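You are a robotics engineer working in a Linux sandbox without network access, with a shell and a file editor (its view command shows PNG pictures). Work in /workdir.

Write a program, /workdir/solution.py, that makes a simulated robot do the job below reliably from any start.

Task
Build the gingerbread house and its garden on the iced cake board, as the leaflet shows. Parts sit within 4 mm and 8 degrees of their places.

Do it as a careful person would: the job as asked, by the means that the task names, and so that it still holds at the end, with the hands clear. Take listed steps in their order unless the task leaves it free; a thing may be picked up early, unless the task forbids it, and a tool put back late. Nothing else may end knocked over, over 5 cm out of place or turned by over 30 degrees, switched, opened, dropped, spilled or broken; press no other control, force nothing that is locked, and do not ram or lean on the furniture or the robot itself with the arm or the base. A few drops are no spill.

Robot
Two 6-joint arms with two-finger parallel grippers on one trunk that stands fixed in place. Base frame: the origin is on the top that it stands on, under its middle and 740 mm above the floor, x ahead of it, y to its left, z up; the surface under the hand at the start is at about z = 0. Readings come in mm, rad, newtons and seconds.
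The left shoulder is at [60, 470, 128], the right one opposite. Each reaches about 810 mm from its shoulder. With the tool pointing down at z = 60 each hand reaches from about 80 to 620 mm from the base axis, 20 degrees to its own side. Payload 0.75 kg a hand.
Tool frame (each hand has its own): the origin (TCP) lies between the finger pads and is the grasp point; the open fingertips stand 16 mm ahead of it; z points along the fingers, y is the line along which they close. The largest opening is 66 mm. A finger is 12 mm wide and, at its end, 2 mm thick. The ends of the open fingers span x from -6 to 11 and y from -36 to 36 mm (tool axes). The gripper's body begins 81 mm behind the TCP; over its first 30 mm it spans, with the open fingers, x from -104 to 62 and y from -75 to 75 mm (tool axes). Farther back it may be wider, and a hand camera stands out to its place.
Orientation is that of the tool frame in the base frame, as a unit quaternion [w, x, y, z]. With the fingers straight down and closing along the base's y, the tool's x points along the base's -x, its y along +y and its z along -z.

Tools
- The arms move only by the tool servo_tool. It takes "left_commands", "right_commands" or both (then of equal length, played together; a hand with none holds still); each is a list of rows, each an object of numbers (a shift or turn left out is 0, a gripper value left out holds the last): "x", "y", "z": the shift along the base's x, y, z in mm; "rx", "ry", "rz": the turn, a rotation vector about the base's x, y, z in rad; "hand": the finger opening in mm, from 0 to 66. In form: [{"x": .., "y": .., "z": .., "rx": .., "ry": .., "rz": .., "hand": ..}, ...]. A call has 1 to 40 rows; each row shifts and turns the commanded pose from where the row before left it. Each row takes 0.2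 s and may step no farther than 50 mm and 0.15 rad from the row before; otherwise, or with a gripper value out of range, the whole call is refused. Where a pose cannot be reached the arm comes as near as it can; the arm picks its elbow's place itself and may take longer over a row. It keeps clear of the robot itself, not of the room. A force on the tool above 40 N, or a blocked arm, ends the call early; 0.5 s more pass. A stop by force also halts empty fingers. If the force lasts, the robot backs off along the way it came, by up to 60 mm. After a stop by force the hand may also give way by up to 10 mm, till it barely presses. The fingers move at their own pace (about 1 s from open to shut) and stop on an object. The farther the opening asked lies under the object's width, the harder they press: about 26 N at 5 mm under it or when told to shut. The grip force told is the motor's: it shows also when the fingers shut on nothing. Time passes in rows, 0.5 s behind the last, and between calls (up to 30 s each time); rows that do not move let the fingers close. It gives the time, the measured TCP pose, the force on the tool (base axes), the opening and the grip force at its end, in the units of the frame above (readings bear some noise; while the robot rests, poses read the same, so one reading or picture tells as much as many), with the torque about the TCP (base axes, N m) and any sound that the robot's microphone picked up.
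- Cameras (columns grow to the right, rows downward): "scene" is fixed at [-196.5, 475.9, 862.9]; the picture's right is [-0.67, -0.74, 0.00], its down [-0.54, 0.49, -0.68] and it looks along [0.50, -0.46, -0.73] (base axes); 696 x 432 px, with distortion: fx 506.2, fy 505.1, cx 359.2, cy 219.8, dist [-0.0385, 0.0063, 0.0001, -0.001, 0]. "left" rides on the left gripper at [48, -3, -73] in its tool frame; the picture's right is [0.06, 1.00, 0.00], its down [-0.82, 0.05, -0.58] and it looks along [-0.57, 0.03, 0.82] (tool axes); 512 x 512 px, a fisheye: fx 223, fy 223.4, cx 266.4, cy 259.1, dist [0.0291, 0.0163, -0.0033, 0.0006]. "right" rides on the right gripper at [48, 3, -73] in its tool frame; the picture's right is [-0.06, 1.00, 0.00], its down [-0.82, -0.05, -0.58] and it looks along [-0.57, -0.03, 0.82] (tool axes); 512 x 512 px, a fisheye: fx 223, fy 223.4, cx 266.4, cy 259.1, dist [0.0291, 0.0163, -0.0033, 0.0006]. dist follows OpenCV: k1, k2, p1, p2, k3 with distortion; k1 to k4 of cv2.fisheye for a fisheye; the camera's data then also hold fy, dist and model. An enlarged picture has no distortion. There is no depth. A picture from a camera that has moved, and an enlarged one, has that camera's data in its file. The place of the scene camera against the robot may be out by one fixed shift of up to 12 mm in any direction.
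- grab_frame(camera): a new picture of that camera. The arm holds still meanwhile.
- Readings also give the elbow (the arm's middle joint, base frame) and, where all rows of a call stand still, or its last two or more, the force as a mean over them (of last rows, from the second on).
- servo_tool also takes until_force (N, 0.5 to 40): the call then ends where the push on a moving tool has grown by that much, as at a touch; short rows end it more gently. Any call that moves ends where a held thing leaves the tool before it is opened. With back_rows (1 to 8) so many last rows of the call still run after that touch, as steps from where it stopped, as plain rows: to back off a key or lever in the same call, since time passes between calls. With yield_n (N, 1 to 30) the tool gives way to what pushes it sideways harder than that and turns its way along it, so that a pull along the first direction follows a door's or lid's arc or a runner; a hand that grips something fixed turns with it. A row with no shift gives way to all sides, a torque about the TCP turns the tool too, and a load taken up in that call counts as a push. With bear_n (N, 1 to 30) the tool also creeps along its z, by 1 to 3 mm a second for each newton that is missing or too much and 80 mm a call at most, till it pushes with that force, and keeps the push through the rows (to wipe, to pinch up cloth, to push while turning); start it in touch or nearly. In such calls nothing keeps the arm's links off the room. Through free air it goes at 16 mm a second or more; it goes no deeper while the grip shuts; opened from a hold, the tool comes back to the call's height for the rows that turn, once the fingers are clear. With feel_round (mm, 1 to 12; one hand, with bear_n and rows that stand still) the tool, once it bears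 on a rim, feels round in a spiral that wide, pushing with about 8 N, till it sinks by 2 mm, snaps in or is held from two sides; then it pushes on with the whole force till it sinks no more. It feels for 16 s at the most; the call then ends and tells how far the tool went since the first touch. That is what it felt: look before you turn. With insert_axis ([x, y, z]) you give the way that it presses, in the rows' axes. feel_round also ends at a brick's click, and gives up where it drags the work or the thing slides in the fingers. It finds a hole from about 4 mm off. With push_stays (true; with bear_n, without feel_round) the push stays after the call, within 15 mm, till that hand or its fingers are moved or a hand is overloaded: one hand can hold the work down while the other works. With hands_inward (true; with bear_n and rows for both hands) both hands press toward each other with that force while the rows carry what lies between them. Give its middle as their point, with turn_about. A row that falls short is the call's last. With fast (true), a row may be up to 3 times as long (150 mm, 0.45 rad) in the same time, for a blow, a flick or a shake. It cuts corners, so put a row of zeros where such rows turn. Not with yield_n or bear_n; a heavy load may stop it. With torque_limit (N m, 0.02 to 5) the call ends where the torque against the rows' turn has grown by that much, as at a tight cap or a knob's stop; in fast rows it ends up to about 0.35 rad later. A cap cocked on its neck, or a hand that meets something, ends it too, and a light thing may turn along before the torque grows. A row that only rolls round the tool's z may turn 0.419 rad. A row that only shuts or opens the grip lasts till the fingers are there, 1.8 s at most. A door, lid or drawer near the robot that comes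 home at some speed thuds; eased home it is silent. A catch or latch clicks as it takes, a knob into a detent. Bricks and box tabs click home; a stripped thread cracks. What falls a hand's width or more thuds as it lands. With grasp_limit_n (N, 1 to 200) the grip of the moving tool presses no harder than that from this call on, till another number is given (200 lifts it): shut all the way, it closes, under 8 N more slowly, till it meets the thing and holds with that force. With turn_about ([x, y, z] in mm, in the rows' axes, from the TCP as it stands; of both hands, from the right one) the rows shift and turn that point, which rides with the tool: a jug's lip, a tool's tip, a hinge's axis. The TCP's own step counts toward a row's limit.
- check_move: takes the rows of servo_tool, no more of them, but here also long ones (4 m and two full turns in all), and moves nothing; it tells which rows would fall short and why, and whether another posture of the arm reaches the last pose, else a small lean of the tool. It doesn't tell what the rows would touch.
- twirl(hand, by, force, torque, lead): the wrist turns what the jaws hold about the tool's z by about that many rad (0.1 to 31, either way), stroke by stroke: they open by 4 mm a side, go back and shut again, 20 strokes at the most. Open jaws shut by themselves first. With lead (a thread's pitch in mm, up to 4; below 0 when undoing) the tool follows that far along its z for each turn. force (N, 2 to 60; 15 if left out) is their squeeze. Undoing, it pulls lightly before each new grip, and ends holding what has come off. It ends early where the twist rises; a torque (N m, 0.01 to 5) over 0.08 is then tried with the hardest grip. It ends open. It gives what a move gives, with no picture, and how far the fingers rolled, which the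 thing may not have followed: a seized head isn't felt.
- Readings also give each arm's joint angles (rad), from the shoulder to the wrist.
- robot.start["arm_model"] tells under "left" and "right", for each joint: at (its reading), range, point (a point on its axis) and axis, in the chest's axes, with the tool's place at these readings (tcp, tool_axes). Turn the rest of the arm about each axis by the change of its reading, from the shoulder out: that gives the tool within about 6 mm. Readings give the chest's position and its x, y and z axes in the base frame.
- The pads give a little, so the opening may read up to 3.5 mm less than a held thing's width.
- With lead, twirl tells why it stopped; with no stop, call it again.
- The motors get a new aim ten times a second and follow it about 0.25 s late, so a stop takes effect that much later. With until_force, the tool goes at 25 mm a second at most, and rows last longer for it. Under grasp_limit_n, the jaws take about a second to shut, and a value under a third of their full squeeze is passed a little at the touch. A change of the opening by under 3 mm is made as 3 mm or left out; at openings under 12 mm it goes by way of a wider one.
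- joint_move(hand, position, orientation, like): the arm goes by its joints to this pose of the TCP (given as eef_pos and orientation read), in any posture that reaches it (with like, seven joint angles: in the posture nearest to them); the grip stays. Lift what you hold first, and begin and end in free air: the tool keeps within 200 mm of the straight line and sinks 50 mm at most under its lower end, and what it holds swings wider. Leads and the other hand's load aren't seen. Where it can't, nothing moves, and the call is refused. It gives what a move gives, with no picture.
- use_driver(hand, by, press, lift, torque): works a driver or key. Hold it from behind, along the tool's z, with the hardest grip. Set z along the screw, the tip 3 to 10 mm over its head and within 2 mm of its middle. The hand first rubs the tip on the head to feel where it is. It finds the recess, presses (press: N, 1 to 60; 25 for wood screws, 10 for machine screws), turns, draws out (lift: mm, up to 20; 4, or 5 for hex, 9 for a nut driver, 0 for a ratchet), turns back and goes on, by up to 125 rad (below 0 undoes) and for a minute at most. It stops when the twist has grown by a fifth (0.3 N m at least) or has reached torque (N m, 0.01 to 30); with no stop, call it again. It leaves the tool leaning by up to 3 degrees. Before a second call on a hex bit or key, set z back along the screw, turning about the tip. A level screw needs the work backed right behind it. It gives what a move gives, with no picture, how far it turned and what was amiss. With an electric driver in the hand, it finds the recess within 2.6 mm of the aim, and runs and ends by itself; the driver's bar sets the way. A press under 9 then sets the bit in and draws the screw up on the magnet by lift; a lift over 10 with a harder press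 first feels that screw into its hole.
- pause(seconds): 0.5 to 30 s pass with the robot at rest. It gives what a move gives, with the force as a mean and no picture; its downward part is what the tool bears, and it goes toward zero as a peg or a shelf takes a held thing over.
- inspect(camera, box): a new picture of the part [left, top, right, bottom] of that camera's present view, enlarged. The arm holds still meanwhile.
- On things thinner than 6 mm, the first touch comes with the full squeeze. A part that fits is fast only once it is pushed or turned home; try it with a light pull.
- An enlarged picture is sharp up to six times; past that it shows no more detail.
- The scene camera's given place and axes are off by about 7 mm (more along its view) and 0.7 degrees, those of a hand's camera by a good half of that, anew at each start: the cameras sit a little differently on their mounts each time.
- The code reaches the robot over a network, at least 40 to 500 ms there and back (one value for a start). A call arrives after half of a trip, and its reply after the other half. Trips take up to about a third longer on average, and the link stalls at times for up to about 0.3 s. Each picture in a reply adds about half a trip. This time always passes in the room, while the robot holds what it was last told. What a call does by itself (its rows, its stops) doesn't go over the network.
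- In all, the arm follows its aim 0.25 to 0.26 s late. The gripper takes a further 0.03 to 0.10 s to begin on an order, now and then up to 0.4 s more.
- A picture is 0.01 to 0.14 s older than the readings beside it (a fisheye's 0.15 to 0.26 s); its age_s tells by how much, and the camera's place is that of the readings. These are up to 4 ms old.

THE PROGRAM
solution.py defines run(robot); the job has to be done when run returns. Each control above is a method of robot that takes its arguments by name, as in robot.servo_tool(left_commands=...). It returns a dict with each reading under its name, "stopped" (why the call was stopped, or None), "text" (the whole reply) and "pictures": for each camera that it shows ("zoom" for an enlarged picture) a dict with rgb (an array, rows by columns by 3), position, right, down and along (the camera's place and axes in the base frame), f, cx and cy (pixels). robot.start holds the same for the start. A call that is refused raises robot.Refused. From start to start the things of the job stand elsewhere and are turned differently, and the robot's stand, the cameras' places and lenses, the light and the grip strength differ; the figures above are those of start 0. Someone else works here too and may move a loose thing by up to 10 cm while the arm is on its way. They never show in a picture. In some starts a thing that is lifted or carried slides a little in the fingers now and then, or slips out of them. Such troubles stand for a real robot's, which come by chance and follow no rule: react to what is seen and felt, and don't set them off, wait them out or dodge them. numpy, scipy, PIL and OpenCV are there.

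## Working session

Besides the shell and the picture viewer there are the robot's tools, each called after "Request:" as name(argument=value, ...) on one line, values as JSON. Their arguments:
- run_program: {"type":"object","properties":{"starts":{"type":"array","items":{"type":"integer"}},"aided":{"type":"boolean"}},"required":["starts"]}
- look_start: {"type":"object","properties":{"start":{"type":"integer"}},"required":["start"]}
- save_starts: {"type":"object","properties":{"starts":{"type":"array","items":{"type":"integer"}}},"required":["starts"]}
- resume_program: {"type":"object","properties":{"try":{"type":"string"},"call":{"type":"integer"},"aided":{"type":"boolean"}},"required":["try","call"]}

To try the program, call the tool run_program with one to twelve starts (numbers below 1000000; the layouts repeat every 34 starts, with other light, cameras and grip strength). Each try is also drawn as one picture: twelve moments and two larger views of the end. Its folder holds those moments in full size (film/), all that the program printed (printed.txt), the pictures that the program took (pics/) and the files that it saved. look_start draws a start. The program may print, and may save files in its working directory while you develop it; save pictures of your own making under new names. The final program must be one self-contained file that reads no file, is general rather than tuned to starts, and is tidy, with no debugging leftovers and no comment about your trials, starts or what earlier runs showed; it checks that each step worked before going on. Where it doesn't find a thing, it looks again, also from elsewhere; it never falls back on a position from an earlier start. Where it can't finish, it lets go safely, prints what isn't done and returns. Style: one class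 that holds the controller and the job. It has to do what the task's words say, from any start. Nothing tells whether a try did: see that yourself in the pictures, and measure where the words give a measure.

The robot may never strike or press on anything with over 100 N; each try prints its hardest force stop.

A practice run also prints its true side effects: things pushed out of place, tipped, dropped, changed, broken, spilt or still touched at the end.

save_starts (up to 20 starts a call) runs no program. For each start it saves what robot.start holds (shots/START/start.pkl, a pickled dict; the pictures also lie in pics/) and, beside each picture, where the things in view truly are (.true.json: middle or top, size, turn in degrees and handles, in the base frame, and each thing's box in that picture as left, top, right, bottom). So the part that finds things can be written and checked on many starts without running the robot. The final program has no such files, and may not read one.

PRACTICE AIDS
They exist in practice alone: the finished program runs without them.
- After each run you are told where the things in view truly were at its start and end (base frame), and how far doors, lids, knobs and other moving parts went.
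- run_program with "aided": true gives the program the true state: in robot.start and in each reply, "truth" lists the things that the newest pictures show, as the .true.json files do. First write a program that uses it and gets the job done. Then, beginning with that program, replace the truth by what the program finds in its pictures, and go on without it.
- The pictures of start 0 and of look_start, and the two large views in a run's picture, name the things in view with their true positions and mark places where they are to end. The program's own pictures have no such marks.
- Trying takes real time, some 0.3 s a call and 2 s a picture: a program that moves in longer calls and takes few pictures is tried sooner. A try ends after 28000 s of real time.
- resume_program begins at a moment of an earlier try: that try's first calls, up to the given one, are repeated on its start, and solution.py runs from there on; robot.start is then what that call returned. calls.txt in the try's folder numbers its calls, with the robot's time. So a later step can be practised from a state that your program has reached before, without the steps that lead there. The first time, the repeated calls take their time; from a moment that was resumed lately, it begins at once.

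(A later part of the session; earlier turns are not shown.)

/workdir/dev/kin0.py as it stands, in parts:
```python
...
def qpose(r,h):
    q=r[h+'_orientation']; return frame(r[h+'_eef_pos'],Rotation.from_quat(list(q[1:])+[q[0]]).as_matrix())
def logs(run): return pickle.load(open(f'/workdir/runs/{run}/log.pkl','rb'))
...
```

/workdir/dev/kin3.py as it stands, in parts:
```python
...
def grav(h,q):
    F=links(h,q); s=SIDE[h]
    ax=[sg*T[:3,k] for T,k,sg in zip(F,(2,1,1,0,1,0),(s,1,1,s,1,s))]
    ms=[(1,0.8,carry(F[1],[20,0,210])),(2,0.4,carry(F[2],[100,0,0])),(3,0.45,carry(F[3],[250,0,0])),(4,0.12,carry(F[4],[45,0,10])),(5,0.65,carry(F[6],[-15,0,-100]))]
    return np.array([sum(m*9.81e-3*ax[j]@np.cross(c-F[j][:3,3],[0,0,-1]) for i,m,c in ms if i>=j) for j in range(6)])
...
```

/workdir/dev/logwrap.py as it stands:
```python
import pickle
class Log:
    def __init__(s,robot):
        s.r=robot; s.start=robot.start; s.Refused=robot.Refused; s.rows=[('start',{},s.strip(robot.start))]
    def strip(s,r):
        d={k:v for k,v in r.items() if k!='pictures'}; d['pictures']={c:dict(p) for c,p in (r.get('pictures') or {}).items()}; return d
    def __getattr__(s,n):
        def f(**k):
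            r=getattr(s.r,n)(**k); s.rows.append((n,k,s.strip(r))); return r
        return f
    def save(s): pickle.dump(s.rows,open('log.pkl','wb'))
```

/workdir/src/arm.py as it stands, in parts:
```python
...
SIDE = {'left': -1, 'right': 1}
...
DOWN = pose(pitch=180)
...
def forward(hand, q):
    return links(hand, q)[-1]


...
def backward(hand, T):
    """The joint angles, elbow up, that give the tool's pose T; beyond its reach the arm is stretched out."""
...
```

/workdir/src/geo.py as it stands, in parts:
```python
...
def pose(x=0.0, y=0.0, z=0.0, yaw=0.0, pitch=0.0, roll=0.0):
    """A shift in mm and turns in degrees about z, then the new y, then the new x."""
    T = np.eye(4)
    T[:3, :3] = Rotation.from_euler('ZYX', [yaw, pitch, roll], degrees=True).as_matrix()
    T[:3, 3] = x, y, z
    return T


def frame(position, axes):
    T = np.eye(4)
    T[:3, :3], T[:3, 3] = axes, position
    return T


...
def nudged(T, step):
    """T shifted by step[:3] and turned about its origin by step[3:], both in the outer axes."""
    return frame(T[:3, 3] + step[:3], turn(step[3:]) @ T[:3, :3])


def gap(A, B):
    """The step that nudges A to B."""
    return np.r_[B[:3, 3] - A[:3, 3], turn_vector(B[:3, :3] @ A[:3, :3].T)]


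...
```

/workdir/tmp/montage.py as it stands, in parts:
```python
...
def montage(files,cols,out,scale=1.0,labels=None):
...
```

```bash
cd /workdir
cat > dev/exp_fric.py <<'EOF'
def qp(r,h):
    q=r[h+'_orientation']; return frame(r[h+'_eef_pos'],Rotation.from_quat(list(q[1:])+[q[0]]).as_matrix())
def rows_to(a,b,step=30,rot=.12):
    g=gap(a,b); n=int(max(1,np.ceil(np.linalg.norm(g[:3])/step),np.ceil(np.linalg.norm(g[3:])/rot)))
    return g,n
def run(robot):
    robot=Log(robot)
    try: job(robot)
    finally: robot.save()
def job(robot):
    rng=np.random.default_rng(0)
    H=('left','right'); cmd={}
    def go(T,hold=0):
        gs={h:rows_to(cmd[h],T[h]) for h in H}; n=max(g[1] for g in gs.values())
        r=robot.servo_tool(**{h+'_commands':[dict(zip(('x','y','z','rx','ry','rz'),map(float,gs[h][0]/n)))]*n+[{}]*hold for h in H}); cmd.update(T); return r
    for k,(x,y,z,yaw) in enumerate([(330,250,230,0),(330,130,200,40)]):
        T={h:pose(x,-SIDE[h]*y,z,SIDE[h]*yaw)@DOWN for h in H}
        if k==0:
            for h in H:
                q=Rotation.from_matrix(T[h][:3,:3]).as_quat()
                r=robot.joint_move(hand=h,position=T[h][:3,3].tolist(),orientation=[q[3],*q[:3]]); cmd[h]=T[h]; print(r['text'][-600:])
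        else: go(T)
        robot.pause(seconds=2)
        q0={h:backward(h,T[h]) for h in H}
        for a in list(np.arange(0,1.6,.25))+list(np.arange(1.25,-1.6,-.25))+list(np.arange(-1.25,.1,.25)):
            go({h:forward(h,q0[h]+np.radians(a)*np.array([1,1,-1,1,1,1])) for h in H})
        for i in range(24):
            s=[1,3,8,20][i%4]
            go({h:nudged(T[h],np.r_[rng.normal(size=3)*s,rng.normal(size=3)*s*.004]) for h in H},hold=[0,0,0,0,2,2,2,2][i%8])
            if i%6==5: robot.pause(seconds=1)
EOF
cat > dev/mk.sh <<'EOF'
#!/bin/bash
# mk.sh files... -> solution.py
cd /workdir; cat "$@" | grep -v -E '^from (geo|vision|arm|kit|grip|plan|world) import' > solution.py
EOF
chmod +x dev/mk.sh; dev/mk.sh src/geo.py src/arm.py dev/logwrap.py dev/exp_fric.py; python -c "import solution"
```

```text
(no output)
```

Request:
run_program(starts=[17,2,19], aided=true)

```text
start 17: the program ran to its end; ended at 142 s after 111 calls; force stops 0; side effects: none; picture: runs/007_start17/film.png
truly, at the start (base frame, mm): iced cake board middle [266.0, -40.0, 15.0], turned -15.0 degrees; doorway gable middle [433.0, 354.0, 64.0], turned -91.0 degrees; gingerbread wall middle [368.0, 355.0, 40.0], turned -91.0 degrees; gingerbread roof middle [194.0, 364.0, 22.0], turned 74.0 degrees; window gable middle [431.0, 210.0, 64.0], turned -91.0 degrees; gingerbread wall middle [366.0, 211.0, 40.0], turned -91.0 degrees; gingerbread roof middle [195.0, 191.0, 22.0], turned 173.0 degrees; split-top tree biscuit middle [360.0, -255.0, 41.0], turned -90.0 degrees; pointed tree biscuit middle [425.0, -255.0, 46.0], turned -90.0 degrees; gingerbread fence middle [285.0, -258.0, 27.0], turned -90.0 degrees; candy cane middle [360.0, -447.0, 46.0],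 turned -90.0 degrees; split-top tree biscuit middle [360.0, -345.0, 41.0], turned -90.0 degrees; pointed tree biscuit middle [425.0, -345.0, 46.0], turned -90.0 degrees; gingerbread fence middle [285.0, -353.0, 27.0], turned -90.0 degrees; candy cane middle [425.0, -447.0, 46.0], turned -90.0 degrees; chocolate door biscuit middle [215.0, -255.0, 32.0], turned -90.0 degrees
truly, at the end (base frame, mm): iced cake board middle [266.0, -40.0, 15.0], turned -15.0 degrees; doorway gable middle [433.0, 354.0, 64.0], turned -91.0 degrees; gingerbread wall middle [368.0, 355.0, 40.0], turned -91.0 degrees; gingerbread roof middle [194.0, 364.0, 22.0], turned 74.0 degrees; window gable middle [431.0, 210.0, 64.0], turned -91.0 degrees; gingerbread wall middle [366.0, 211.0, 40.0], turned -91.0 degrees; gingerbread roof middle [195.0, 191.0, 22.0], turned 173.0 degrees; split-top tree biscuit middle [360.0, -255.0, 41.0], turned -90.0 degrees; pointed tree biscuit middle [425.0, -255.0, 46.0], turned -90.0 degrees; gingerbread fence middle [285.0, -258.0, 27.0], turned -90.0 degrees; candy cane middle [360.0, -447.0, 46.0], turned -90.0 degrees; split-top tree biscuit middle [360.0, -345.0, 41.0], turned -90.0 degrees; pointed tree biscuit middle [425.0, -345.0, 46.0], turned -90.0 degrees; gingerbread fence middle [285.0, -353.0, 27.0], turned -90.0 degrees; candy cane middle [425.0, -447.0, 46.0], turned -90.0 degrees; chocolate door biscuit middle [215.0, -255.0, 32.0], turned -90.0 degrees
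: [-4.7, 3.7, -0.9]
left_wrist_torque: [0.15, 0.19, -0.03]
left_width: 66.0
left_grasp_force: 0.1
left_joint angles: [0.681, -0.035, 0.0, 1.616, 0.0, 1.574, 0.679]
left_elbow: [98.0, 439.0, 430.1]
right_eef_pos: [345.6, -343.3, 248.6]
right_orientation: [-0.004, -0.001, 1.0, -0.002]
right_ft_force: [2.3, 0.8, 2.4]
right_wrist_torque: [-0.01, 0.24, -0.01]
right_width: 66.0
right_grasp_force: 0.1
right_joint angles: [0.417, -0.147, 0.0, 1.669, 0.002, 1.63, 0.415]
right_elbow: [74.0, -464.0, 434.1]
chest position: [-0.1, -0.0, 128.1]
chest axes: [[1.0, 0.0, 0.0], [0.0, 1.0, 0.0], [0.0, 0.0, 1.0]]
: [-2.9, 3.5, -0.8]
left_wrist_torque: [0.14, 0.2, -0.03]
left_width: 66.0
left_grasp_force: 0.1
left_joint angles: [0.681, -0.033, 0.0, 1.616, 0.0, 1.574, 0.681]
left_elbow: [98.0, 439.0, 430.1]
right_eef_pos: [327.9, -254.5, 225.6]
right_orientation: [-0.009, 0.0, 1.0, -0.005]
right_ft_force: [-10.2, -8.1, -5.5]
right_wrist_torque: [-0.24, 0.24, 0.04]
right_width: 66.0
right_grasp_force: 0.0
right_joint angles: [0.675, -0.038, 0.0, 1.625, 0.003, 1.574, 0.675]
right_elbow: [96.9, -440.0, 430.0]
chest position: [-0.1, -0.0, 128.1]
chest axes: [[1.0, 0.0, 0.0], [0.0, 1.0, 0.0], [0.0, 0.0, 1.0]]

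start 2: the program ran to its end; ended at 119 s after 111 calls; force stops 0; side effects: none; picture: runs/007_start2/film.png
truly, at the start (base frame, mm): iced cake board middle [263.0, 14.0, 15.0], turned 86.0 degrees; doorway gable middle [425.0, 392.0, 64.0], turned -90.0 degrees; gingerbread wall middle [360.0, 392.0, 40.0], turned -90.0 degrees; gingerbread roof middle [237.0, 357.0, 22.0], turned 91.0 degrees; window gable middle [425.0, 248.0, 64.0], turned -90.0 degrees; gingerbread wall middle [360.0, 248.0, 40.0], turned -90.0 degrees; gingerbread roof middle [120.0, 271.0, 12.0], turned -85.0 degrees; split-top tree biscuit middle [360.0, -205.0, 41.0], turned -90.0 degrees; pointed tree biscuit middle [425.0, -205.0, 46.0], turned -90.0 degrees; gingerbread fence middle [285.0, -208.0, 27.0], turned -90.0 degrees; candy cane middle [360.0, -397.0, 46.0], turned -90.0 degrees; split-top tree biscuit middle [360.0, -295.0, 41.0], turned -90.0 degrees; pointed tree biscuit middle [425.0, -295.0, 46.0], turned -90.0 degrees; gingerbread fence middle [285.0, -303.0, 27.0], turned -90.0 degrees; candy cane middle [425.0, -397.0, 46.0], turned -90.0 degrees; chocolate door biscuit middle [215.0, -205.0, 32.0], turned -90.0 degrees
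truly, at the end (base frame, mm): iced cake board middle [263.0, 14.0, 15.0], turned 86.0 degrees; doorway gable middle [425.0, 392.0, 64.0], turned -90.0 degrees; gingerbread wall middle [360.0, 392.0, 40.0], turned -90.0 degrees; gingerbread roof middle [237.0, 357.0, 22.0], turned 91.0 degrees; window gable middle [425.0, 248.0, 64.0], turned -90.0 degrees; gingerbread wall middle [360.0, 248.0, 40.0], turned -90.0 degrees; gingerbread roof middle [120.0, 271.0, 12.0], turned -85.0 degrees; split-top tree biscuit middle [360.0, -205.0, 41.0], turned -90.0 degrees; pointed tree biscuit middle [425.0, -205.0, 46.0], turned -90.0 degrees; gingerbread fence middle [285.0, -208.0, 27.0], turned -90.0 degrees; candy cane middle [360.0, -397.0, 46.0], turned -90.0 degrees; split-top tree biscuit middle [360.0, -295.0, 41.0], turned -90.0 degrees; pointed tree biscuit middle [425.0, -295.0, 46.0], turned -90.0 degrees; gingerbread fence middle [285.0, -303.0, 27.0], turned -90.0 degrees; candy cane middle [425.0, -397.0, 46.0], turned -90.0 degrees; chocolate door biscuit middle [215.0, -205.0, 32.0], turned -90.0 degrees
 [9.1, -9.9, 5.9]
left_wrist_torque: [0.24, 0.23, 0.0]
left_width: 66.1
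left_grasp_force: 0.0
left_joint angles: [0.686, -0.005, 0.0, 1.607, 0.0, 1.573, 0.686]
left_elbow: [104.9, 433.0, 428.0]
right_eef_pos: [393.5, -393.6, 267.9]
right_orientation: [-0.006, -0.001, 1.0, -0.002]
right_ft_force: [-4.9, -1.2, -5.3]
right_wrist_torque: [0.09, -0.24, 0.01]
right_width: 66.1
right_grasp_force: 0.0
right_joint angles: [0.225, -0.042, 0.0, 1.487, -0.002, 1.71, 0.223]
right_elbow: [106.1, -459.0, 430.0]
chest position: [0.2, -0.1, 128.0]
chest axes: [[1.0, 0.0, 0.0], [0.0, 1.0, 0.0], [0.0, 0.0, 1.0]]
ce: [9.7, -9.5, 4.7]
left_wrist_torque: [0.28, 0.19, 0.02]
left_width: 66.1
left_grasp_force: 0.1
left_joint angles: [0.686, -0.007, 0.0, 1.611, 0.0, 1.571, 0.686]
left_elbow: [104.0, 434.1, 427.9]
right_eef_pos: [330.9, -251.2, 230.8]
right_orientation: [0.001, -0.001, 1.0, -0.001]
right_ft_force: [2.4, 1.0, 6.3]
right_wrist_torque: [-0.22, 0.21, 0.03]
right_width: 66.1
right_grasp_force: 0.1
right_joint angles: [0.681, -0.037, 0.0, 1.606, -0.002, 1.573, 0.679]
right_elbow: [97.9, -439.0, 430.0]
chest position: [0.2, -0.1, 128.0]
chest axes: [[1.0, 0.0, 0.0], [0.0, 1.0, 0.0], [0.0, 0.0, 1.0]]

start 19: the program ran to its end; ended at 115 s after 111 calls; force stops 0; side effects: none; picture: runs/007_start19/film.png
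truly, at the start (base frame, mm): iced cake board middle [313.0, -51.0, 15.0], turned -90.0 degrees; doorway gable middle [425.0, 346.0, 64.0], turned -88.0 degrees; gingerbread wall middle [360.0, 344.0, 40.0], turned -88.0 degrees; gingerbread roof middle [245.0, 339.0, 22.0], turned -88.0 degrees; window gable middle [431.0, 202.0, 64.0], turned -88.0 degrees; gingerbread wall middle [366.0, 200.0, 40.0], turned -88.0 degrees; gingerbread roof middle [236.0, 174.0, 22.0], turned 18.0 degrees; split-top tree biscuit middle [360.0, -255.0, 41.0], turned -90.0 degrees; pointed tree biscuit middle [425.0, -255.0, 46.0], turned -90.0 degrees; gingerbread fence middle [285.0, -258.0, 27.0], turned -90.0 degrees; candy cane middle [360.0, -447.0, 46.0], turned -90.0 degrees; split-top tree biscuit middle [360.0, -345.0, 41.0], turned -90.0 degrees; pointed tree biscuit middle [425.0, -345.0, 46.0], turned -90.0 degrees; gingerbread fence middle [285.0, -353.0, 27.0], turned -90.0 degrees; candy cane middle [425.0, -447.0, 46.0], turned -90.0 degrees; chocolate door biscuit middle [215.0, -255.0, 32.0], turned -90.0 degrees
truly, at the end (base frame, mm): iced cake board middle [313.0, -51.0, 15.0], turned -90.0 degrees; doorway gable middle [425.0, 346.0, 64.0], turned -88.0 degrees; gingerbread wall middle [360.0, 344.0, 40.0], turned -88.0 degrees; gingerbread roof middle [245.0, 339.0, 22.0], turned -88.0 degrees; window gable middle [431.0, 202.0, 64.0], turned -88.0 degrees; gingerbread wall middle [366.0, 200.0, 40.0], turned -88.0 degrees; gingerbread roof middle [236.0, 174.0, 22.0], turned 18.0 degrees; split-top tree biscuit middle [360.0, -255.0, 41.0], turned -90.0 degrees; pointed tree biscuit middle [425.0, -255.0, 46.0], turned -90.0 degrees; gingerbread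 fence middle [285.0, -258.0, 27.0], turned -90.0 degrees; candy cane middle [360.0, -447.0, 46.0], turned -90.0 degrees; split-top tree biscuit middle [360.0, -345.0, 41.0], turned -90.0 degrees; pointed tree biscuit middle [425.0, -345.0, 46.0], turned -90.0 degrees; gingerbread fence middle [285.0, -353.0, 27.0], turned -90.0 degrees; candy cane middle [425.0, -447.0, 46.0], turned -90.0 degrees; chocolate door biscuit middle [215.0, -255.0, 32.0], turned -90.0 degrees
e: [10.7, -8.9, 4.1]
left_wrist_torque: [0.2, 0.22, 0.06]
left_width: 65.9
left_grasp_force: 0.0
left_joint angles: [0.688, -0.002, 0.0, 1.602, 0.002, 1.578, 0.684]
left_elbow: [106.0, 433.1, 428.0]
right_eef_pos: [293.6, -374.0, 267.6]
right_orientation: [-0.003, -0.001, 1.0, -0.002]
right_ft_force: [0.1, -0.7, -0.5]
right_wrist_torque: [0.13, -0.15, 0.0]
right_width: 65.9
right_grasp_force: 0.0
right_joint angles: [0.389, -0.34, 0.0, 1.787, 0.0, 1.702, 0.387]
right_elbow: [20.1, -487.0, 431.0]
chest position: [-0.1, -0.1, 127.9]
chest axes: [[1.0, 0.0, 0.0], [0.0, 1.0, 0.0], [0.0, 0.0, 1.0]]
rce: [9.5, -9.8, 5.7]
left_wrist_torque: [0.19, 0.2, -0.02]
left_width: 65.9
left_grasp_force: 0.0
left_joint angles: [0.686, -0.003, 0.0, 1.606, 0.002, 1.578, 0.684]
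left_elbow: [105.0, 432.9, 427.9]
right_eef_pos: [327.4, -253.7, 226.2]
right_orientation: [-0.007, 0.0, 1.0, -0.006]
right_ft_force: [-7.3, -6.3, -4.3]
right_wrist_torque: [-0.2, 0.24, 0.01]
right_width: 65.9
right_grasp_force: 0.0
right_joint angles: [0.681, -0.04, 0.0, 1.625, 0.0, 1.574, 0.679]
right_elbow: [97.0, -440.0, 430.0]
chest position: [-0.1, -0.1, 127.9]
chest axes: [[1.0, 0.0, 0.0], [0.0, 1.0, 0.0], [0.0, 0.0, 1.0]]
```

```bash
cd /workdir/dev; cat > fric2.py <<'EOF'
from kin3 import *
def series(run):
    L=logs(run); cmd={}; S={h:[] for h in SIDE}
    for i,(n,k,r) in enumerate(L):
        if n=='joint_move':
            q=k['orientation']; cmd[k['hand']]=frame(k['position'],Rotation.from_quat(list(q[1:])+[q[0]]).as_matrix())
        if n=='servo_tool':
            for h in SIDE:
                for row in k.get(h+'_commands',[]): cmd[h]=nudged(cmd[h],np.array([row.get(a,0) for a in ('x','y','z','rx','ry','rz')],float))
        for h in cmd: S[h].append((i,n,cmd[h],qpose(r,h),np.array(r[h+'_ft_force']),r['clock']))
    return S
if __name__=='__main__':
  S=series('007_start17')
  for h in ('right',):
    p=None
    for i,n,c,m,F,t in S[h][:60]:
        qc,qm=np.degrees(backward(h,c)),np.degrees(backward(h,m)); 
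        print(i,n[:2],'dcmd',(qc-p if p is not None else qc).round(2),'lag',(qm-qc).round(2),'xyz',gap(c,m)[:3].round(1),F,t); p=qc
EOF
python fric2.py
```

```text
2 jo dcmd [39.17 -2.14 92.15 -0.   90.   39.17] lag [-0.48 -0.07  0.93  0.2   0.3  -0.48] xyz [-2.1 -4.5 -4.4] [-10.2  -8.1  -5.5] 3.0
3 pa dcmd [0. 0. 0. 0. 0. 0.] lag [-0.31 -0.04  0.8   0.31  0.17 -0.31] xyz [-2.2 -2.8 -3.9] [-7.5 -7.9 -4.1] 5.8
4 se dcmd [0. 0. 0. 0. 0. 0.] lag [-0.25 -0.06  0.8   0.24  0.1  -0.25] xyz [-2.1 -2.6 -3.8] [-6.7 -6.9 -4.3] 6.9
5 se dcmd [ 0.25  0.25 -0.25  0.25  0.25  0.25] lag [-0.16 -0.01  0.95 -0.02 -0.19 -0.16] xyz [-1.4 -2.5 -4.9] [-9.  -8.7 -6.8] 8.0
6 se dcmd [ 0.25  0.25 -0.25  0.25  0.25  0.25] lag [-0.09 -0.18  1.08 -0.27 -0.41 -0.09] xyz [-1.1 -2.9 -4.6] [-8.7 -8.5 -6.2] 9.0
7 se dcmd [ 0.25  0.25 -0.25  0.25  0.25  0.25] lag [-0.03 -0.15  1.05 -0.21 -0.47 -0.03] xyz [-1.2 -2.2 -4.6] [-9.  -8.5 -8.4] 10.1
8 se dcmd [ 0.25  0.25 -0.25  0.25  0.25  0.25] lag [-0.21  0.11  0.87 -0.01 -0.27 -0.22] xyz [-0.6 -2.3 -5.2] [-9.7 -9.  -8.3] 11.1
9 se dcmd [ 0.25  0.25 -0.25  0.25  0.25  0.25] lag [-0.19 -0.02  1.04 -0.27 -0.4  -0.19] xyz [-0.4 -3.1 -5.3] [-8.3 -8.7 -6.6] 12.2
10 se dcmd [ 0.25  0.25 -0.25  0.25  0.25  0.25] lag [-0.26 -0.01  1.15 -0.04 -0.57 -0.27] xyz [-0.5 -2.7 -5.9] [-8.9 -9.8 -8.2] 13.3
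11 se dcmd [-0.25 -0.25  0.25 -0.25 -0.25 -0.25] lag [-0.01  0.23  0.86  0.21 -0.28 -0.02] xyz [-1.7 -0.6 -5.9] [-10.   -8.3  -7.2] 14.3
12 se dcmd [-0.25 -0.25  0.25 -0.25 -0.25 -0.25] lag [ 0.19  0.43  0.63  0.22 -0.09  0.19] xyz [-2.1  0.7 -5.9] [-2.3 -1.  -0.1] 15.3
13 se dcmd [-0.25 -0.25  0.25 -0.25 -0.25 -0.25] lag [ 0.12  0.74  0.3   0.24 -0.08  0.  ] xyz [-0.6  1.5 -6.1] [5.4 5.4 6.3] 16.4
14 se dcmd [-0.25 -0.25  0.25 -0.25 -0.25 -0.25] lag [-0.04  0.98  0.12  0.39  0.19 -0.04] xyz [-0.2  1.2 -6.6] [5.  5.5 4.6] 17.5
15 se dcmd [-0.25 -0.25  0.25 -0.25 -0.25 -0.25] lag [ 0.06  1.22  0.09  0.33  0.04 -0.06] xyz [ 0.3  2.2 -7.9] [8.1 7.4 6.2] 18.5
16 se dcmd [-0.25 -0.25  0.25 -0.25 -0.25 -0.25] lag [0.09 1.51 0.02 0.23 0.2  0.09] xyz [ 0.5  2.2 -9.3] [8.8 8.1 5.5] 19.6
17 se dcmd [-0.25 -0.25  0.25 -0.25 -0.25 -0.25] lag [0.15 1.75 0.05 0.24 0.08 0.15] xyz [  0.8   2.9 -10.9] [8.8 8.9 4.5] 20.7
18 se dcmd [-0.25 -0.25  0.25 -0.25 -0.25 -0.25] lag [ 0.21  1.97 -0.15  0.33  0.29  0.22] xyz [  0.7   3.7 -11.2] [7.9 7.8 4. ] 21.7
19 se dcmd [-0.25 -0.25  0.25 -0.25 -0.25 -0.25] lag [ 0.08  2.2  -0.38  0.41  0.52  0.09] xyz [  1.4   3.5 -11.4] [11.6 10.   6.1] 22.7
20 se dcmd [-0.25 -0.25  0.25 -0.25 -0.25 -0.25] lag [ 0.02  1.97 -0.01  0.38  0.1   0.04] xyz [  1.5   3.  -12. ] [11.5  9.3  5. ] 23.7
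21 se dcmd [-0.25 -0.25  0.25 -0.25 -0.25 -0.25] lag [ 0.09  2.03 -0.11  0.33  0.19  0.11] xyz [  1.4   3.3 -11.8] [10.4  9.2  6.2] 24.7
22 se dcmd [-0.25 -0.25  0.25 -0.25 -0.25 -0.25] lag [ 0.13  2.06 -0.16  0.27  0.26  0.05] xyz [  1.5   3.3 -11.7] [9.6 8.8 3.9] 25.7
23 se dcmd [ 0.25  0.25 -0.25  0.25  0.25  0.25] lag [-0.07  1.71  0.19 -0.05 -0.08 -0.15] xyz [  2.3   1.1 -11.4] [9.6 6.3 2.1] 26.7
24 se dcmd [ 0.25  0.25 -0.25  0.25  0.25  0.25] lag [-0.2   1.52  0.37 -0.16 -0.14 -0.28] xyz [  2.5  -0.3 -11.2] [ 2.  -0.4 -3.8] 27.7
25 se dcmd [ 0.25  0.25 -0.25  0.25  0.25  0.25] lag [-0.25  1.29  0.56  0.06 -0.12 -0.35] xyz [  1.3  -0.7 -10.7] [-2.8 -3.3 -7. ] 28.7
26 se dcmd [ 0.25  0.25 -0.25  0.25  0.25  0.25] lag [-0.04  1.03  0.75 -0.18 -0.29 -0.14] xyz [  0.6  -0.6 -10.1] [-1.  -1.5 -4.8] 29.7
27 se dcmd [ 0.25  0.25 -0.25  0.25  0.25  0.25] lag [-0.12  0.73  0.67  0.13 -0.02 -0.23] xyz [-0.7 -0.9 -7.9] [-6.6 -5.5 -7.6] 30.7
28 se dcmd [ 0.25  0.25 -0.25  0.25  0.25  0.25] lag [-0.08  0.5   0.8  -0.12 -0.17 -0.2 ] xyz [-0.5 -1.6 -7.2] [-5.1 -5.9 -5.6] 31.8
29 se dcmd [ 0.17  0.35 -0.28 -0.31 -0.    0.16] lag [-0.16  0.13  1.05  0.13 -0.22 -0.26] xyz [-1.8 -2.1 -6.3] [-7.2 -6.7 -5.2] 32.8
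30 se dcmd [-0.15 -0.42  0.44  0.76 -1.03 -0.39] lag [-0.08  0.54  0.56 -0.06  0.14  0.04] xyz [-0.7 -1.5 -6.2] [-2.  -3.1 -2.3] 33.8
31 se dcmd [ 0.02 -1.52  1.91  0.58  0.24 -0.39] lag [-0.03  1.8   0.08 -0.19 -0.18  0.38] xyz [  3.1   1.5 -11.2] [11.7  9.   4.7] 34.8
32 se dcmd [ -2.04  11.94 -15.76   1.41  10.53 -10.1 ] lag [ 0.08 -0.63  1.95 -0.01 -0.8  -0.05] xyz [-4.  -2.4 -5.6] [-11.4  -8.9  -7.7] 36.0
33 se dcmd [  2.21 -10.69  14.    -2.47 -10.01  11.08] lag [-0.24  1.89 -0.09  0.21  0.16 -0.17] xyz [  2.8   1.3 -11. ] [11.9  9.4  6.2] 37.7
34 se dcmd [ 0.44  2.18 -2.83 -1.1   1.95 -0.2 ] lag [ 0.03  0.08  0.75  0.01 -0.14  0.17] xyz [-1.7 -1.1 -4.4] [-10.1  -8.6  -7.5] 39.1
35 pa dcmd [0. 0. 0. 0. 0. 0.] lag [-0.    0.1   0.65  0.1  -0.13  0.14] xyz [-1.5 -0.8 -4. ] [-8.9 -7.9 -6.7] 40.9
36 se dcmd [ 2.02  0.37 -0.37 -0.18 -0.71  4.5 ] lag [ 0.02  0.03  0.82 -0.11  0.19 -0.26] xyz [-2.4 -2.5 -4.4] [-8.6 -9.7 -4.5] 42.4
37 se dcmd [ 2.68  3.02 -1.7  -0.41  1.51 -4.06] lag [-0.1   0.17  0.63 -0.   -0.02  0.18] xyz [-1.  -1.8 -4.2] [-7.9 -9.1 -5.8] 44.0
38 se dcmd [-5.29 -5.35  4.55  1.4  -2.26 -0.67] lag [ 0.22  2.06 -0.32  0.03  0.37  0.14] xyz [  1.7   3.3 -10.9] [10.6 10.   5.1] 45.2
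39 se dcmd [-1.01  0.26 -0.94  1.08  0.78 -1.65] lag [ 0.49  1.72  0.63 -0.46 -0.1   0.48] xyz [  0.    1.8 -13.8] [-2.4 -0.4 -8.4] 46.2
40 se dcmd [ 3.99 -1.66  3.63 -3.43 -2.28  4.34] lag [-0.51  1.71 -0.03  0.63  0.14 -0.35] xyz [  2.3   0.9 -10.2] [12.5  8.5  6.6] 47.3
41 se dcmd [ 3.9  -1.93 -0.02  5.26  1.92  2.61] lag [-0.3   1.97  0.17 -0.39 -0.25 -0.43] xyz [  4.9   0.6 -12.4] [ 8.   5.9 -0.1] 48.5
42 pa dcmd [0. 0. 0. 0. 0. 0.] lag [-0.13  1.84  0.19 -0.22 -0.15 -0.25] xyz [  3.3   1.2 -11.7] [6.6 6.4 0.1] 50.3
43 se dcmd [-6.86  3.46 -2.49 -2.67 -0.71 -4.79] lag [-0.02 -0.18  1.04  0.23  0.13 -0.01] xyz [-3.9 -2.3 -4.4] [-9.8 -8.2 -6.6] 51.9
44 se dcmd [-0.03 -0.28 -0.88  0.1   1.15  0.66] lag [ 0.04  0.1   1.08 -0.02 -0.35 -0.41] xyz [-1.9 -1.3 -6.2] [-8.5 -7.2 -7.1] 53.3
45 se dcmd [-0.28 -1.7   5.33 -0.8  -7.64 -0.8 ] lag [0.21 1.87 0.11 0.22 0.2  0.33] xyz [ -0.    2.6 -12.1] [12.1 10.   4.9] 54.7
46 se dcmd [ 9.22  1.31 -4.69 -7.53  3.44 14.89] lag [-0.29  0.4   1.14  0.21 -0.24 -0.43] xyz [-0.9 -2.6 -8.7] [-5.3 -7.2 -7. ] 56.3
47 se dcmd [ -8.68   0.52   0.38   7.97   2.79 -15.03] lag [ 0.34 -0.07  0.72 -0.23 -0.43  0.4 ] xyz [-1.7  0.2 -3.3] [-5.2 -4.2 -3.8] 57.5
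48 se dcmd [ 0.38  0.79 -0.6   0.56 -0.36  0.16] lag [-0.21 -0.4   1.23 -0.09 -0.14  0.07] xyz [-2.5 -4.1 -4. ] [-9.1 -9.2 -7.5] 58.5
49 pa dcmd [0. 0. 0. 0. 0. 0.] lag [-0.19 -0.3   1.07 -0.09 -0.07 -0.03] xyz [-2.2 -3.7 -3.7] [-7.1 -7.7 -5.4] 60.4
50 se dcmd [-1.25 -0.87  1.38  2.87 -0.28 -0.63] lag [ 0.4   0.62 -0.07 -0.32  0.28  0.46] xyz [-0.6  1.2 -3.4] [4.4 4.6 6.5] 61.5
51 se dcmd [  8.79 -10.01  17.95 -17.26 -13.25  16.68] lag [-0.32  2.1  -0.62  0.68  0.55 -0.31] xyz [ 1.5  2.2 -8.7] [9.4 8.8 4.2] 63.0
52 se dcmd [ -7.78  10.61 -19.41  13.98  14.45 -15.88] lag [ 0.25  0.03  0.93 -0.21 -0.4   0.02] xyz [-1.9 -0.6 -5.1] [-10.3  -7.5  -7.9] 64.8
53 se dcmd [ 1.09 -0.14  0.5  -0.53 -0.93  1.32] lag [-0.13  0.17  0.43  0.11  0.27 -0.02] xyz [-1.4 -1.7 -3.3] [-4.  -4.7 -0.3] 66.2
54 se dcmd [-1.08  4.13 -4.12 -2.31  0.53 -1.27] lag [ 0.04 -0.16  1.3   0.17 -0.29  0.04] xyz [-3.5 -1.8 -5.7] [-11.2  -8.2  -6.5] 67.6
55 se dcmd [  0.32  -7.73  19.23   0.01 -15.66   5.59] lag [ 0.02  1.63  0.36  0.01 -0.17 -0.06] xyz [ -0.1   0.1 -11.5] [10.4  8.8  2.7] 69.4
56 pa dcmd [0. 0. 0. 0. 0. 0.] lag [-0.02  1.62  0.38  0.09 -0.1  -0.12] xyz [ -0.4  -0.1 -11.6] [10.3  7.8  1.7] 71.3
57 se dcmd [ 11.57  20.28 -31.62   3.02  15.31 -33.75] lag [-0.04 -0.02  1.22 -0.03 -0.37  0.55] xyz [-1.6 -2.7 -6.2] [ -9.9 -13.5  -6.7] 73.5
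58 pa dcmd [0. 0. 0. 0. 0. 0.] lag [ 0.08  0.26  0.64 -0.09 -0.17  0.57] xyz [-1.1 -0.9 -5.3] [ -8.5 -11.3  -5.3] 76.3
59 se dcmd [-0.  0. -0.  0.  0. -0.] lag [ 0.1   0.29  0.56 -0.09 -0.12  0.58] xyz [-1.1 -0.7 -5.1] [ -7.8 -10.6  -5.9] 77.4
60 se dcmd [ 0.25  0.25 -0.25  0.25  0.25  0.25] lag [-0.06  0.12  0.69  0.04 -0.16  0.2 ] xyz [-0.8 -1.6 -4.5] [ -8.4 -11.5  -6. ] 78.4
61 se dcmd [ 0.25  0.25 -0.25  0.25  0.25  0.25] lag [-0.01 -0.05  1.   -0.21 -0.55  0.  ] xyz [-0.4 -1.8 -4.8] [ -9.5 -12.1  -4. ] 79.5
```

```bash
cd /workdir/dev; cat > t.py <<'EOF'
from fric2 import *
for run,h in (('007_start17','right'),('007_start2','left')):
  S=series(run); L=logs(run); p=None
  for i,n,c,m,F,t in S[h]:
    if not 56<i<86: continue
    qc,qm=np.degrees(backward(h,c)),np.degrees(q6(L[i][2],h)); 
    if p is not None: print(i,n[:2],'dc',(qc-p)[0].round(2),'dq',(qm-pm).round(2),'lag',(qm-qc).round(2),'xyz',gap(c,m)[:3].round(1),np.degrees(gap(c,m)[3:]).round(2))
    p=qc; pm=qm
EOF
python t.py
```

```text
58 pa dc 0.0 dq [ 0.11  0.34 -0.63  0.    0.23 -0.11] lag [ 0.08  0.33  0.63  0.   -0.13  0.43] xyz [-1.1 -0.9 -5.3] [-0.63  0.38 -0.48]
59 se dc -0.0 dq [ 0.    0.   -0.06  0.    0.06  0.  ] lag [ 0.08  0.33  0.57  0.   -0.07  0.43] xyz [-1.1 -0.7 -5.1] [-0.63  0.38 -0.48]
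60 se dc 0.25 dq [0.06 0.   0.   0.29 0.11 0.  ] lag [-0.12  0.08  0.82  0.04 -0.21  0.18] xyz [-0.8 -1.6 -4.5] [-0.49  0.43 -0.27]
61 se dc 0.25 dq [ 0.34  0.17 -0.11  0.    0.    0.  ] lag [-0.02  0.    0.95 -0.21 -0.46 -0.07] xyz [-0.4 -1.8 -4.8] [-0.44  0.08 -0.01]
62 se dc 0.25 dq [ 0.06  0.23 -0.11  0.29  0.23  0.11] lag [-0.21 -0.02  1.09 -0.18 -0.48 -0.21] xyz [ 0.1 -2.8 -5.1] [-0.44  0.2  -0.01]
63 se dc 0.25 dq [ 0.23  0.57 -0.57  0.4   0.57  0.23] lag [-0.24  0.31  0.77 -0.03 -0.16 -0.23] xyz [ 0.1 -2.1 -5.9] [-0.63  0.5  -0.01]
64 se dc 0.25 dq [ 0.29  0.11 -0.11  0.    0.11  0.29] lag [-0.2   0.17  0.9  -0.28 -0.29 -0.19] xyz [ 0.7 -2.7 -5.4] [-0.61  0.25 -0.01]
65 se dc 0.25 dq [ 0.29  0.   -0.11  0.4   0.11  0.17] lag [-0.16 -0.08  1.04 -0.12 -0.43 -0.27] xyz [ 0.2 -2.8 -4.7] [-0.42  0.2  -0.01]
66 se dc -0.25 dq [0.   0.06 0.   0.   0.   0.  ] lag [ 0.09  0.23  0.79  0.13 -0.18 -0.02] xyz [-1.7 -0.8 -5.3] [-0.48  0.55 -0.01]
67 se dc -0.25 dq [-0.17  0.   -0.11 -0.06  0.06 -0.06] lag [0.17 0.48 0.42 0.32 0.13 0.17] xyz [-2.6  0.2 -5.7] [-0.53  0.9  -0.01]
68 se dc -0.25 dq [-0.23  0.    0.   -0.52 -0.17 -0.23] lag [0.19 0.73 0.17 0.05 0.21 0.19] xyz [-1.9  1.  -6.5] [-0.96  0.62 -0.  ]
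69 se dc -0.25 dq [-0.29  0.    0.   -0.11  0.   -0.29] lag [ 0.15  0.98 -0.08  0.19  0.46  0.16] xyz [-1.6  1.  -7.1] [-0.86  0.9  -0.01]
70 se dc -0.25 dq [-0.17  0.    0.   -0.11 -0.23 -0.23] lag [ 0.23  1.23 -0.33  0.32  0.48  0.18] xyz [-1.2  2.5 -7.8] [-0.83  1.04 -0.12]
71 se dc -0.25 dq [-0.4   0.    0.11 -0.17 -0.17 -0.4 ] lag [ 0.08  1.48 -0.46  0.4   0.56  0.03] xyz [-0.8  2.3 -9. ] [-0.98  1.35 -0.01]
72 se dc -0.25 dq [ 0.    0.    0.69 -0.57 -0.52  0.  ] lag [ 0.33  1.73 -0.03  0.08  0.29  0.28] xyz [ -1.4   2.4 -12.8] [-1.48  1.29 -0.13]
73 se dc -0.25 dq [-0.4   0.    0.11  0.   -0.11 -0.4 ] lag [ 0.18  1.98 -0.16  0.33  0.43  0.13] xyz [ -1.2   2.7 -13.5] [-1.51  1.64 -0.03]
74 se dc -0.25 dq [-0.23 -0.06  0.52 -0.23 -0.46 -0.17] lag [0.2  2.17 0.1  0.35 0.22 0.2 ] xyz [ -1.    3.  -16.8] [-1.58  1.74 -0.04]
75 se dc -0.25 dq [-0.4   0.    0.   -0.17 -0.11 -0.29] lag [ 0.05  2.42 -0.15  0.43  0.35  0.17] xyz [ -0.1   2.7 -17.4] [-1.67  1.95 -0.16]
76 se dc -0.25 dq [-0.17 -0.29  0.4  -0.4  -0.52 -0.23] lag [0.12 2.38 0.01 0.28 0.09 0.19] xyz [  0.2   3.5 -17.3] [-1.72  1.68 -0.17]
77 se dc -0.25 dq [-0.23 -0.11  0.11 -0.23  0.   -0.17] lag [ 0.14  2.52 -0.13  0.3   0.34  0.27] xyz [ -0.2   3.5 -17.8] [-1.81  1.89 -0.19]
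78 se dc 0.25 dq [ 0.    0.    0.06  0.   -0.11  0.  ] lag [-0.11  2.27  0.18  0.05 -0.03  0.02] xyz [  1.6   1.1 -17.6] [-1.79  1.53 -0.17]
79 se dc 0.25 dq [ 0.11 -0.11  0.11  0.11  0.11  0.11] lag [-0.24  1.91  0.54 -0.09 -0.16 -0.12] xyz [  2.   -0.6 -16.9] [-1.84  1.4  -0.16]
80 se dc 0.25 dq [ 0.29  0.   -0.11  0.17  0.23  0.29] lag [-0.2   1.66  0.68 -0.17 -0.18 -0.08] xyz [  1.8  -1.4 -16. ] [-1.85  1.15 -0.15]
81 se dc 0.25 dq [0.4  0.   0.   0.11 0.   0.29] lag [-0.05  1.41  0.93 -0.3  -0.43 -0.05] xyz [  1.   -1.1 -15. ] [-1.64  0.99 -0.14]
82 se dc 0.25 dq [ 0.23  0.   -0.4   0.23  0.57  0.17] lag [-0.07  1.16  0.78 -0.32 -0.11 -0.12] xyz [  0.4  -2.1 -12.6] [-1.68  0.85 -0.02]
83 se dc 0.25 dq [ 0.29  0.   -0.17  0.4   0.29  0.23] lag [-0.04  0.91  0.85 -0.17 -0.07 -0.14] xyz [  0.2  -2.  -10.4] [-1.4   0.83 -0.01]
84 se dc 0.23 dq [ 0.11  0.   -0.11  0.    0.    0.17] lag [-0.15  1.11  0.39  0.01  0.3  -0.01] xyz [-0.1 -1.8 -9.8] [-1.32  1.05 -0.21]
85 se dc -0.36 dq [0.   0.   0.   0.17 0.   0.11] lag [ 0.2   1.51 -0.1  -0.03  0.5  -0.05] xyz [ -1.1   1.2 -10.1] [-1.47  1.1   0.2 ]
58 pa dc 0.0 dq [ 0.11  0.11 -0.23  0.    0.   -0.11] lag [-0.04  0.33  0.74 -0.17  0.27  0.43] xyz [-1.2  3.2 -5.8] [1.18 0.55 0.59]
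59 se dc -0.0 dq [0. 0. 0. 0. 0. 0.] lag [-0.04  0.33  0.74 -0.17  0.27  0.43] xyz [-1.2  3.  -5.7] [1.03 0.48 0.48]
60 se dc 0.25 dq [ 0.29  0.06 -0.11  0.    0.   -0.17] lag [-0.    0.14  0.88 -0.42  0.02  0.01] xyz [-0.7  3.6 -5.9] [1.13 0.2  0.12]
61 se dc 0.25 dq [ 0.    0.34 -0.17  0.57  0.    0.11] lag [-0.25  0.23  0.95 -0.1  -0.23 -0.13] xyz [ 0.1  3.  -6. ] [0.71 0.47 0.12]
62 se dc 0.25 dq [ 0.29  0.29 -0.29  0.17  0.29  0.29] lag [-0.21  0.27  0.92 -0.18 -0.19 -0.09] xyz [ 0.5  3.  -5.8] [0.78 0.45 0.11]
63 se dc 0.25 dq [ 0.34  0.11 -0.11  0.23  0.    0.29] lag [-0.12  0.13  1.05 -0.2  -0.44 -0.06] xyz [ 0.1  2.7 -5.9] [0.66 0.24 0.11]
64 se dc 0.25 dq [ 0.29  0.17 -0.23  0.17  0.17  0.29] lag [-0.08  0.06  1.07 -0.28 -0.52 -0.02] xyz [ 0.3  2.7 -6.2] [0.72 0.22 0.11]
65 se dc 0.25 dq [ 0.11  0.17 -0.29  0.23  0.4   0.11] lag [-0.22 -0.02  1.04 -0.3  -0.37 -0.15] xyz [ 0.4  3.3 -5.6] [0.68 0.23 0.22]
66 se dc -0.25 dq [ 0.06  0.11 -0.11  0.    0.11  0.  ] lag [ 0.09  0.34  0.67 -0.05 -0.01  0.1 ] xyz [-1.6  1.1 -6. ] [0.73 0.58 0.11]
67 se dc -0.25 dq [-0.29  0.    0.    0.    0.   -0.29] lag [0.05 0.59 0.42 0.2  0.24 0.06] xyz [-1.9  0.4 -6.7] [ 0.78  0.93 -0.03]
68 se dc -0.25 dq [-0.11  0.    0.   -0.4  -0.17 -0.23] lag [0.19 0.84 0.17 0.05 0.32 0.08] xyz [-1.7 -0.3 -7.2] [1.04 0.84 0.  ]
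69 se dc -0.25 dq [-0.29  0.    0.   -0.23  0.   -0.29] lag [ 0.15  1.09 -0.08  0.07  0.57  0.04] xyz [-1.  -0.6 -8.1] [1.16 1.04 0.01]
70 se dc -0.25 dq [-0.17  0.    0.34 -0.17 -0.63 -0.17] lag [0.23 1.34 0.02 0.15 0.19 0.12] xyz [ -1.1  -2.2 -10.1] [1.08 1.07 0.01]
71 se dc -0.25 dq [-0.52  0.    0.06  0.   -0.11 -0.4 ] lag [-0.04  1.59 -0.18  0.4   0.33 -0.03] xyz [ -0.1  -1.7 -10.8] [1.13 1.42 0.01]
72 se dc -0.25 dq [-0.11  0.    0.11 -0.57 -0.17 -0.11] lag [ 0.1   1.84 -0.31  0.08  0.4   0.11] xyz [  0.3  -2.2 -12.2] [1.55 1.14 0.02]
73 se dc -0.25 dq [-0.29  0.    0.29 -0.23 -0.23 -0.4 ] lag [ 0.06  2.09 -0.28  0.1   0.43 -0.05] xyz [  0.3  -2.2 -14.1] [ 1.58  1.5  -0.12]
74 se dc -0.25 dq [-0.23 -0.11  0.4  -0.29 -0.46 -0.23] lag [ 0.08  2.23 -0.12  0.06  0.22 -0.02] xyz [  0.2  -2.4 -16.4] [ 1.86  1.51 -0.1 ]
75 se dc -0.25 dq [-0.17 -0.17  0.23 -0.23 -0.11 -0.29] lag [ 0.16  2.31 -0.15  0.08  0.35 -0.06] xyz [  0.3  -2.6 -16.6] [ 1.92  1.61 -0.09]
76 se dc -0.25 dq [-0.29 -0.11  0.11 -0.17 -0.11 -0.17] lag [ 0.12  2.44 -0.28  0.16  0.49  0.02] xyz [  0.4  -2.9 -16.3] [ 1.98  1.71 -0.19]
77 se dc -0.25 dq [-0.23 -0.17  0.06 -0.29 -0.11 -0.29] lag [ 0.14  2.52 -0.47  0.12  0.62 -0.02] xyz [  0.5  -3.  -16.3] [ 1.99  1.7  -0.17]
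78 se dc 0.25 dq [ 0.   -0.11  0.11  0.   -0.06  0.06] lag [-0.11  2.16 -0.11 -0.13  0.32 -0.21] xyz [  2.3  -0.6 -16.1] [ 1.97  1.35 -0.08]
79 se dc 0.25 dq [0.11 0.   0.11 0.17 0.   0.11] lag [-0.24  1.91  0.26 -0.2   0.07 -0.35] xyz [  2.7   0.3 -15.5] [ 1.76  1.18 -0.09]
80 se dc 0.25 dq [0.29 0.   0.   0.29 0.17 0.29] lag [-0.2   1.66  0.51 -0.17 -0.01 -0.31] xyz [  1.8   1.1 -14.8] [ 1.64  1.23 -0.11]
81 se dc 0.25 dq [ 0.29  0.   -0.11  0.34  0.11  0.29] lag [-0.17  1.41  0.64 -0.07 -0.15 -0.27] xyz [  1.3   1.3 -13.9] [ 1.53  1.03 -0.12]
82 se dc 0.25 dq [0.34 0.   0.   0.06 0.   0.34] lag [-0.07  1.16  0.89 -0.27 -0.4  -0.18] xyz [  1.2   1.8 -13.1] [1.43 0.82 0.02]
83 se dc 0.25 dq [ 0.06  0.   -0.52  0.4   0.57  0.06] lag [-0.27  0.91  0.63 -0.11 -0.07 -0.37] xyz [  0.9   2.5 -10. ] [1.25 0.76 0.01]
84 se dc -0.14 dq [ 0.    0.    0.    0.23 -0.17  0.  ] lag [-0.13  1.22 -0.06 -0.2   0.29 -0.4 ] xyz [ 1.7  0.4 -8.9] [ 1.11  0.67 -0.16]
85 se dc -1.21 dq [-0.86  0.    0.63  1.49 -1.72 -0.97] lag [ 0.23  2.11 -0.2  -0.2   0.16  0.08] xyz [  0.9  -2.3 -14.8] [ 1.76  1.22 -0.15]
```

```bash
cd /workdir/dev; cat > t.py <<'EOF'
from fric2 import *
for run in ('007_start17','007_start2','007_start19'):
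 S=series(run); L=logs(run)
 for h in SIDE:
  R=[];p=None
  for i,n,c,m,F,t in S[h]:
    qc,qm=np.degrees(backward(h,c)),np.degrees(q6(L[i][2],h))
    if p is not None and n=='servo_tool': R.append(np.r_[qm-p,qm-qc,grav(h,np.radians(qm))])
    p=qm
  R=np.array(R); s=''
  for j in range(6):
    for sg in (1,-1):
      ok=R[:,j]*sg>0.6; lag=R[ok,6+j]; g=R[ok,12+j]
      if j==1:
        A=np.c_[np.ones(ok.sum()),g-7]; c=np.linalg.lstsq(A,lag,rcond=None)[0]; s+='%.2f%+.2fg(%.2f) '%(*c,(lag-A@c).std())
      else: s+='%.2f(%.2f) '%(lag.mean(),lag.std())
    s+='| '
  print(run[9:],h[0],s)
EOF
python t.py
```

```text
17 l -0.15(0.14) 0.15(0.08) | 0.09-0.01g(0.18) 1.93+0.23g(0.13) | -0.04(0.27) 0.98(0.29) | -0.24(0.11) 0.18(0.12) | -0.22(0.23) 0.14(0.20) | -0.16(0.16) 0.16(0.20) | 
17 r -0.16(0.14) 0.24(0.12) | -0.06+0.02g(0.22) 2.10+0.15g(0.13) | -0.03(0.21) 1.11(0.34) | -0.14(0.14) 0.28(0.16) | -0.33(0.21) 0.27(0.22) | -0.25(0.13) 0.15(0.18) | 
2 l -0.21(0.07) 0.22(0.09) | 0.12+0.04g(0.11) 1.99+0.26g(0.10) | -0.10(0.12) 0.93(0.17) | -0.22(0.13) 0.16(0.15) | -0.25(0.17) 0.25(0.16) | -0.23(0.11) 0.17(0.15) | 
2 r -0.18(0.10) 0.20(0.10) | -0.04+0.09g(0.17) 2.16+0.23g(0.11) | -0.15(0.18) 1.02(0.24) | -0.20(0.14) 0.21(0.16) | -0.32(0.23) 0.31(0.22) | -0.31(0.20) 0.14(0.13) | 
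19 l -0.19(0.09) 0.22(0.09) | -0.03+0.15g(0.15) 2.11+0.31g(0.16) | -0.07(0.21) 0.94(0.25) | -0.27(0.14) 0.16(0.16) | -0.26(0.26) 0.20(0.16) | -0.22(0.11) 0.24(0.14) | 
19 r -0.18(0.10) 0.22(0.12) | 0.02+0.09g(0.12) 2.04+0.17g(0.15) | -0.05(0.16) 0.89(0.23) | -0.17(0.16) 0.26(0.17) | -0.26(0.21) 0.31(0.16) | -0.25(0.17) 0.16(0.16) | 
```

```bash
cd /workdir/dev
cat > t.py <<'EOF'
from kin3 import *
L=logs('006_start17')
ims=[L[i][2]['pictures'][c]['rgb'][:,:,::-1] for i,c in ((138,'right'),(139,'zoom'),(145,'zoom'),(144,'right'),(148,'zoom'),(151,'zoom'))]
print([(i,L[i][0],L[i][2].get('right_width')) for i in range(135,153)])
montage(ims,3,'../tmp/a.png')
EOF
python t.py
```

```text
[(135, 'servo_tool', 66.0), (136, 'servo_tool', 66.0), (137, 'servo_tool', 66.0), (138, 'grab_frame', None), (139, 'inspect', None), (140, 'servo_tool', 40.1), (141, 'grab_frame', None), (142, 'inspect', None), (143, 'servo_tool', 19.9), (144, 'grab_frame', None), (145, 'inspect', None), (146, 'servo_tool', 6.0), (147, 'grab_frame', None), (148, 'inspect', None), (149, 'servo_tool', 0.0), (150, 'grab_frame', None), (151, 'inspect', None), (152, 'servo_tool', 66.0)]
```

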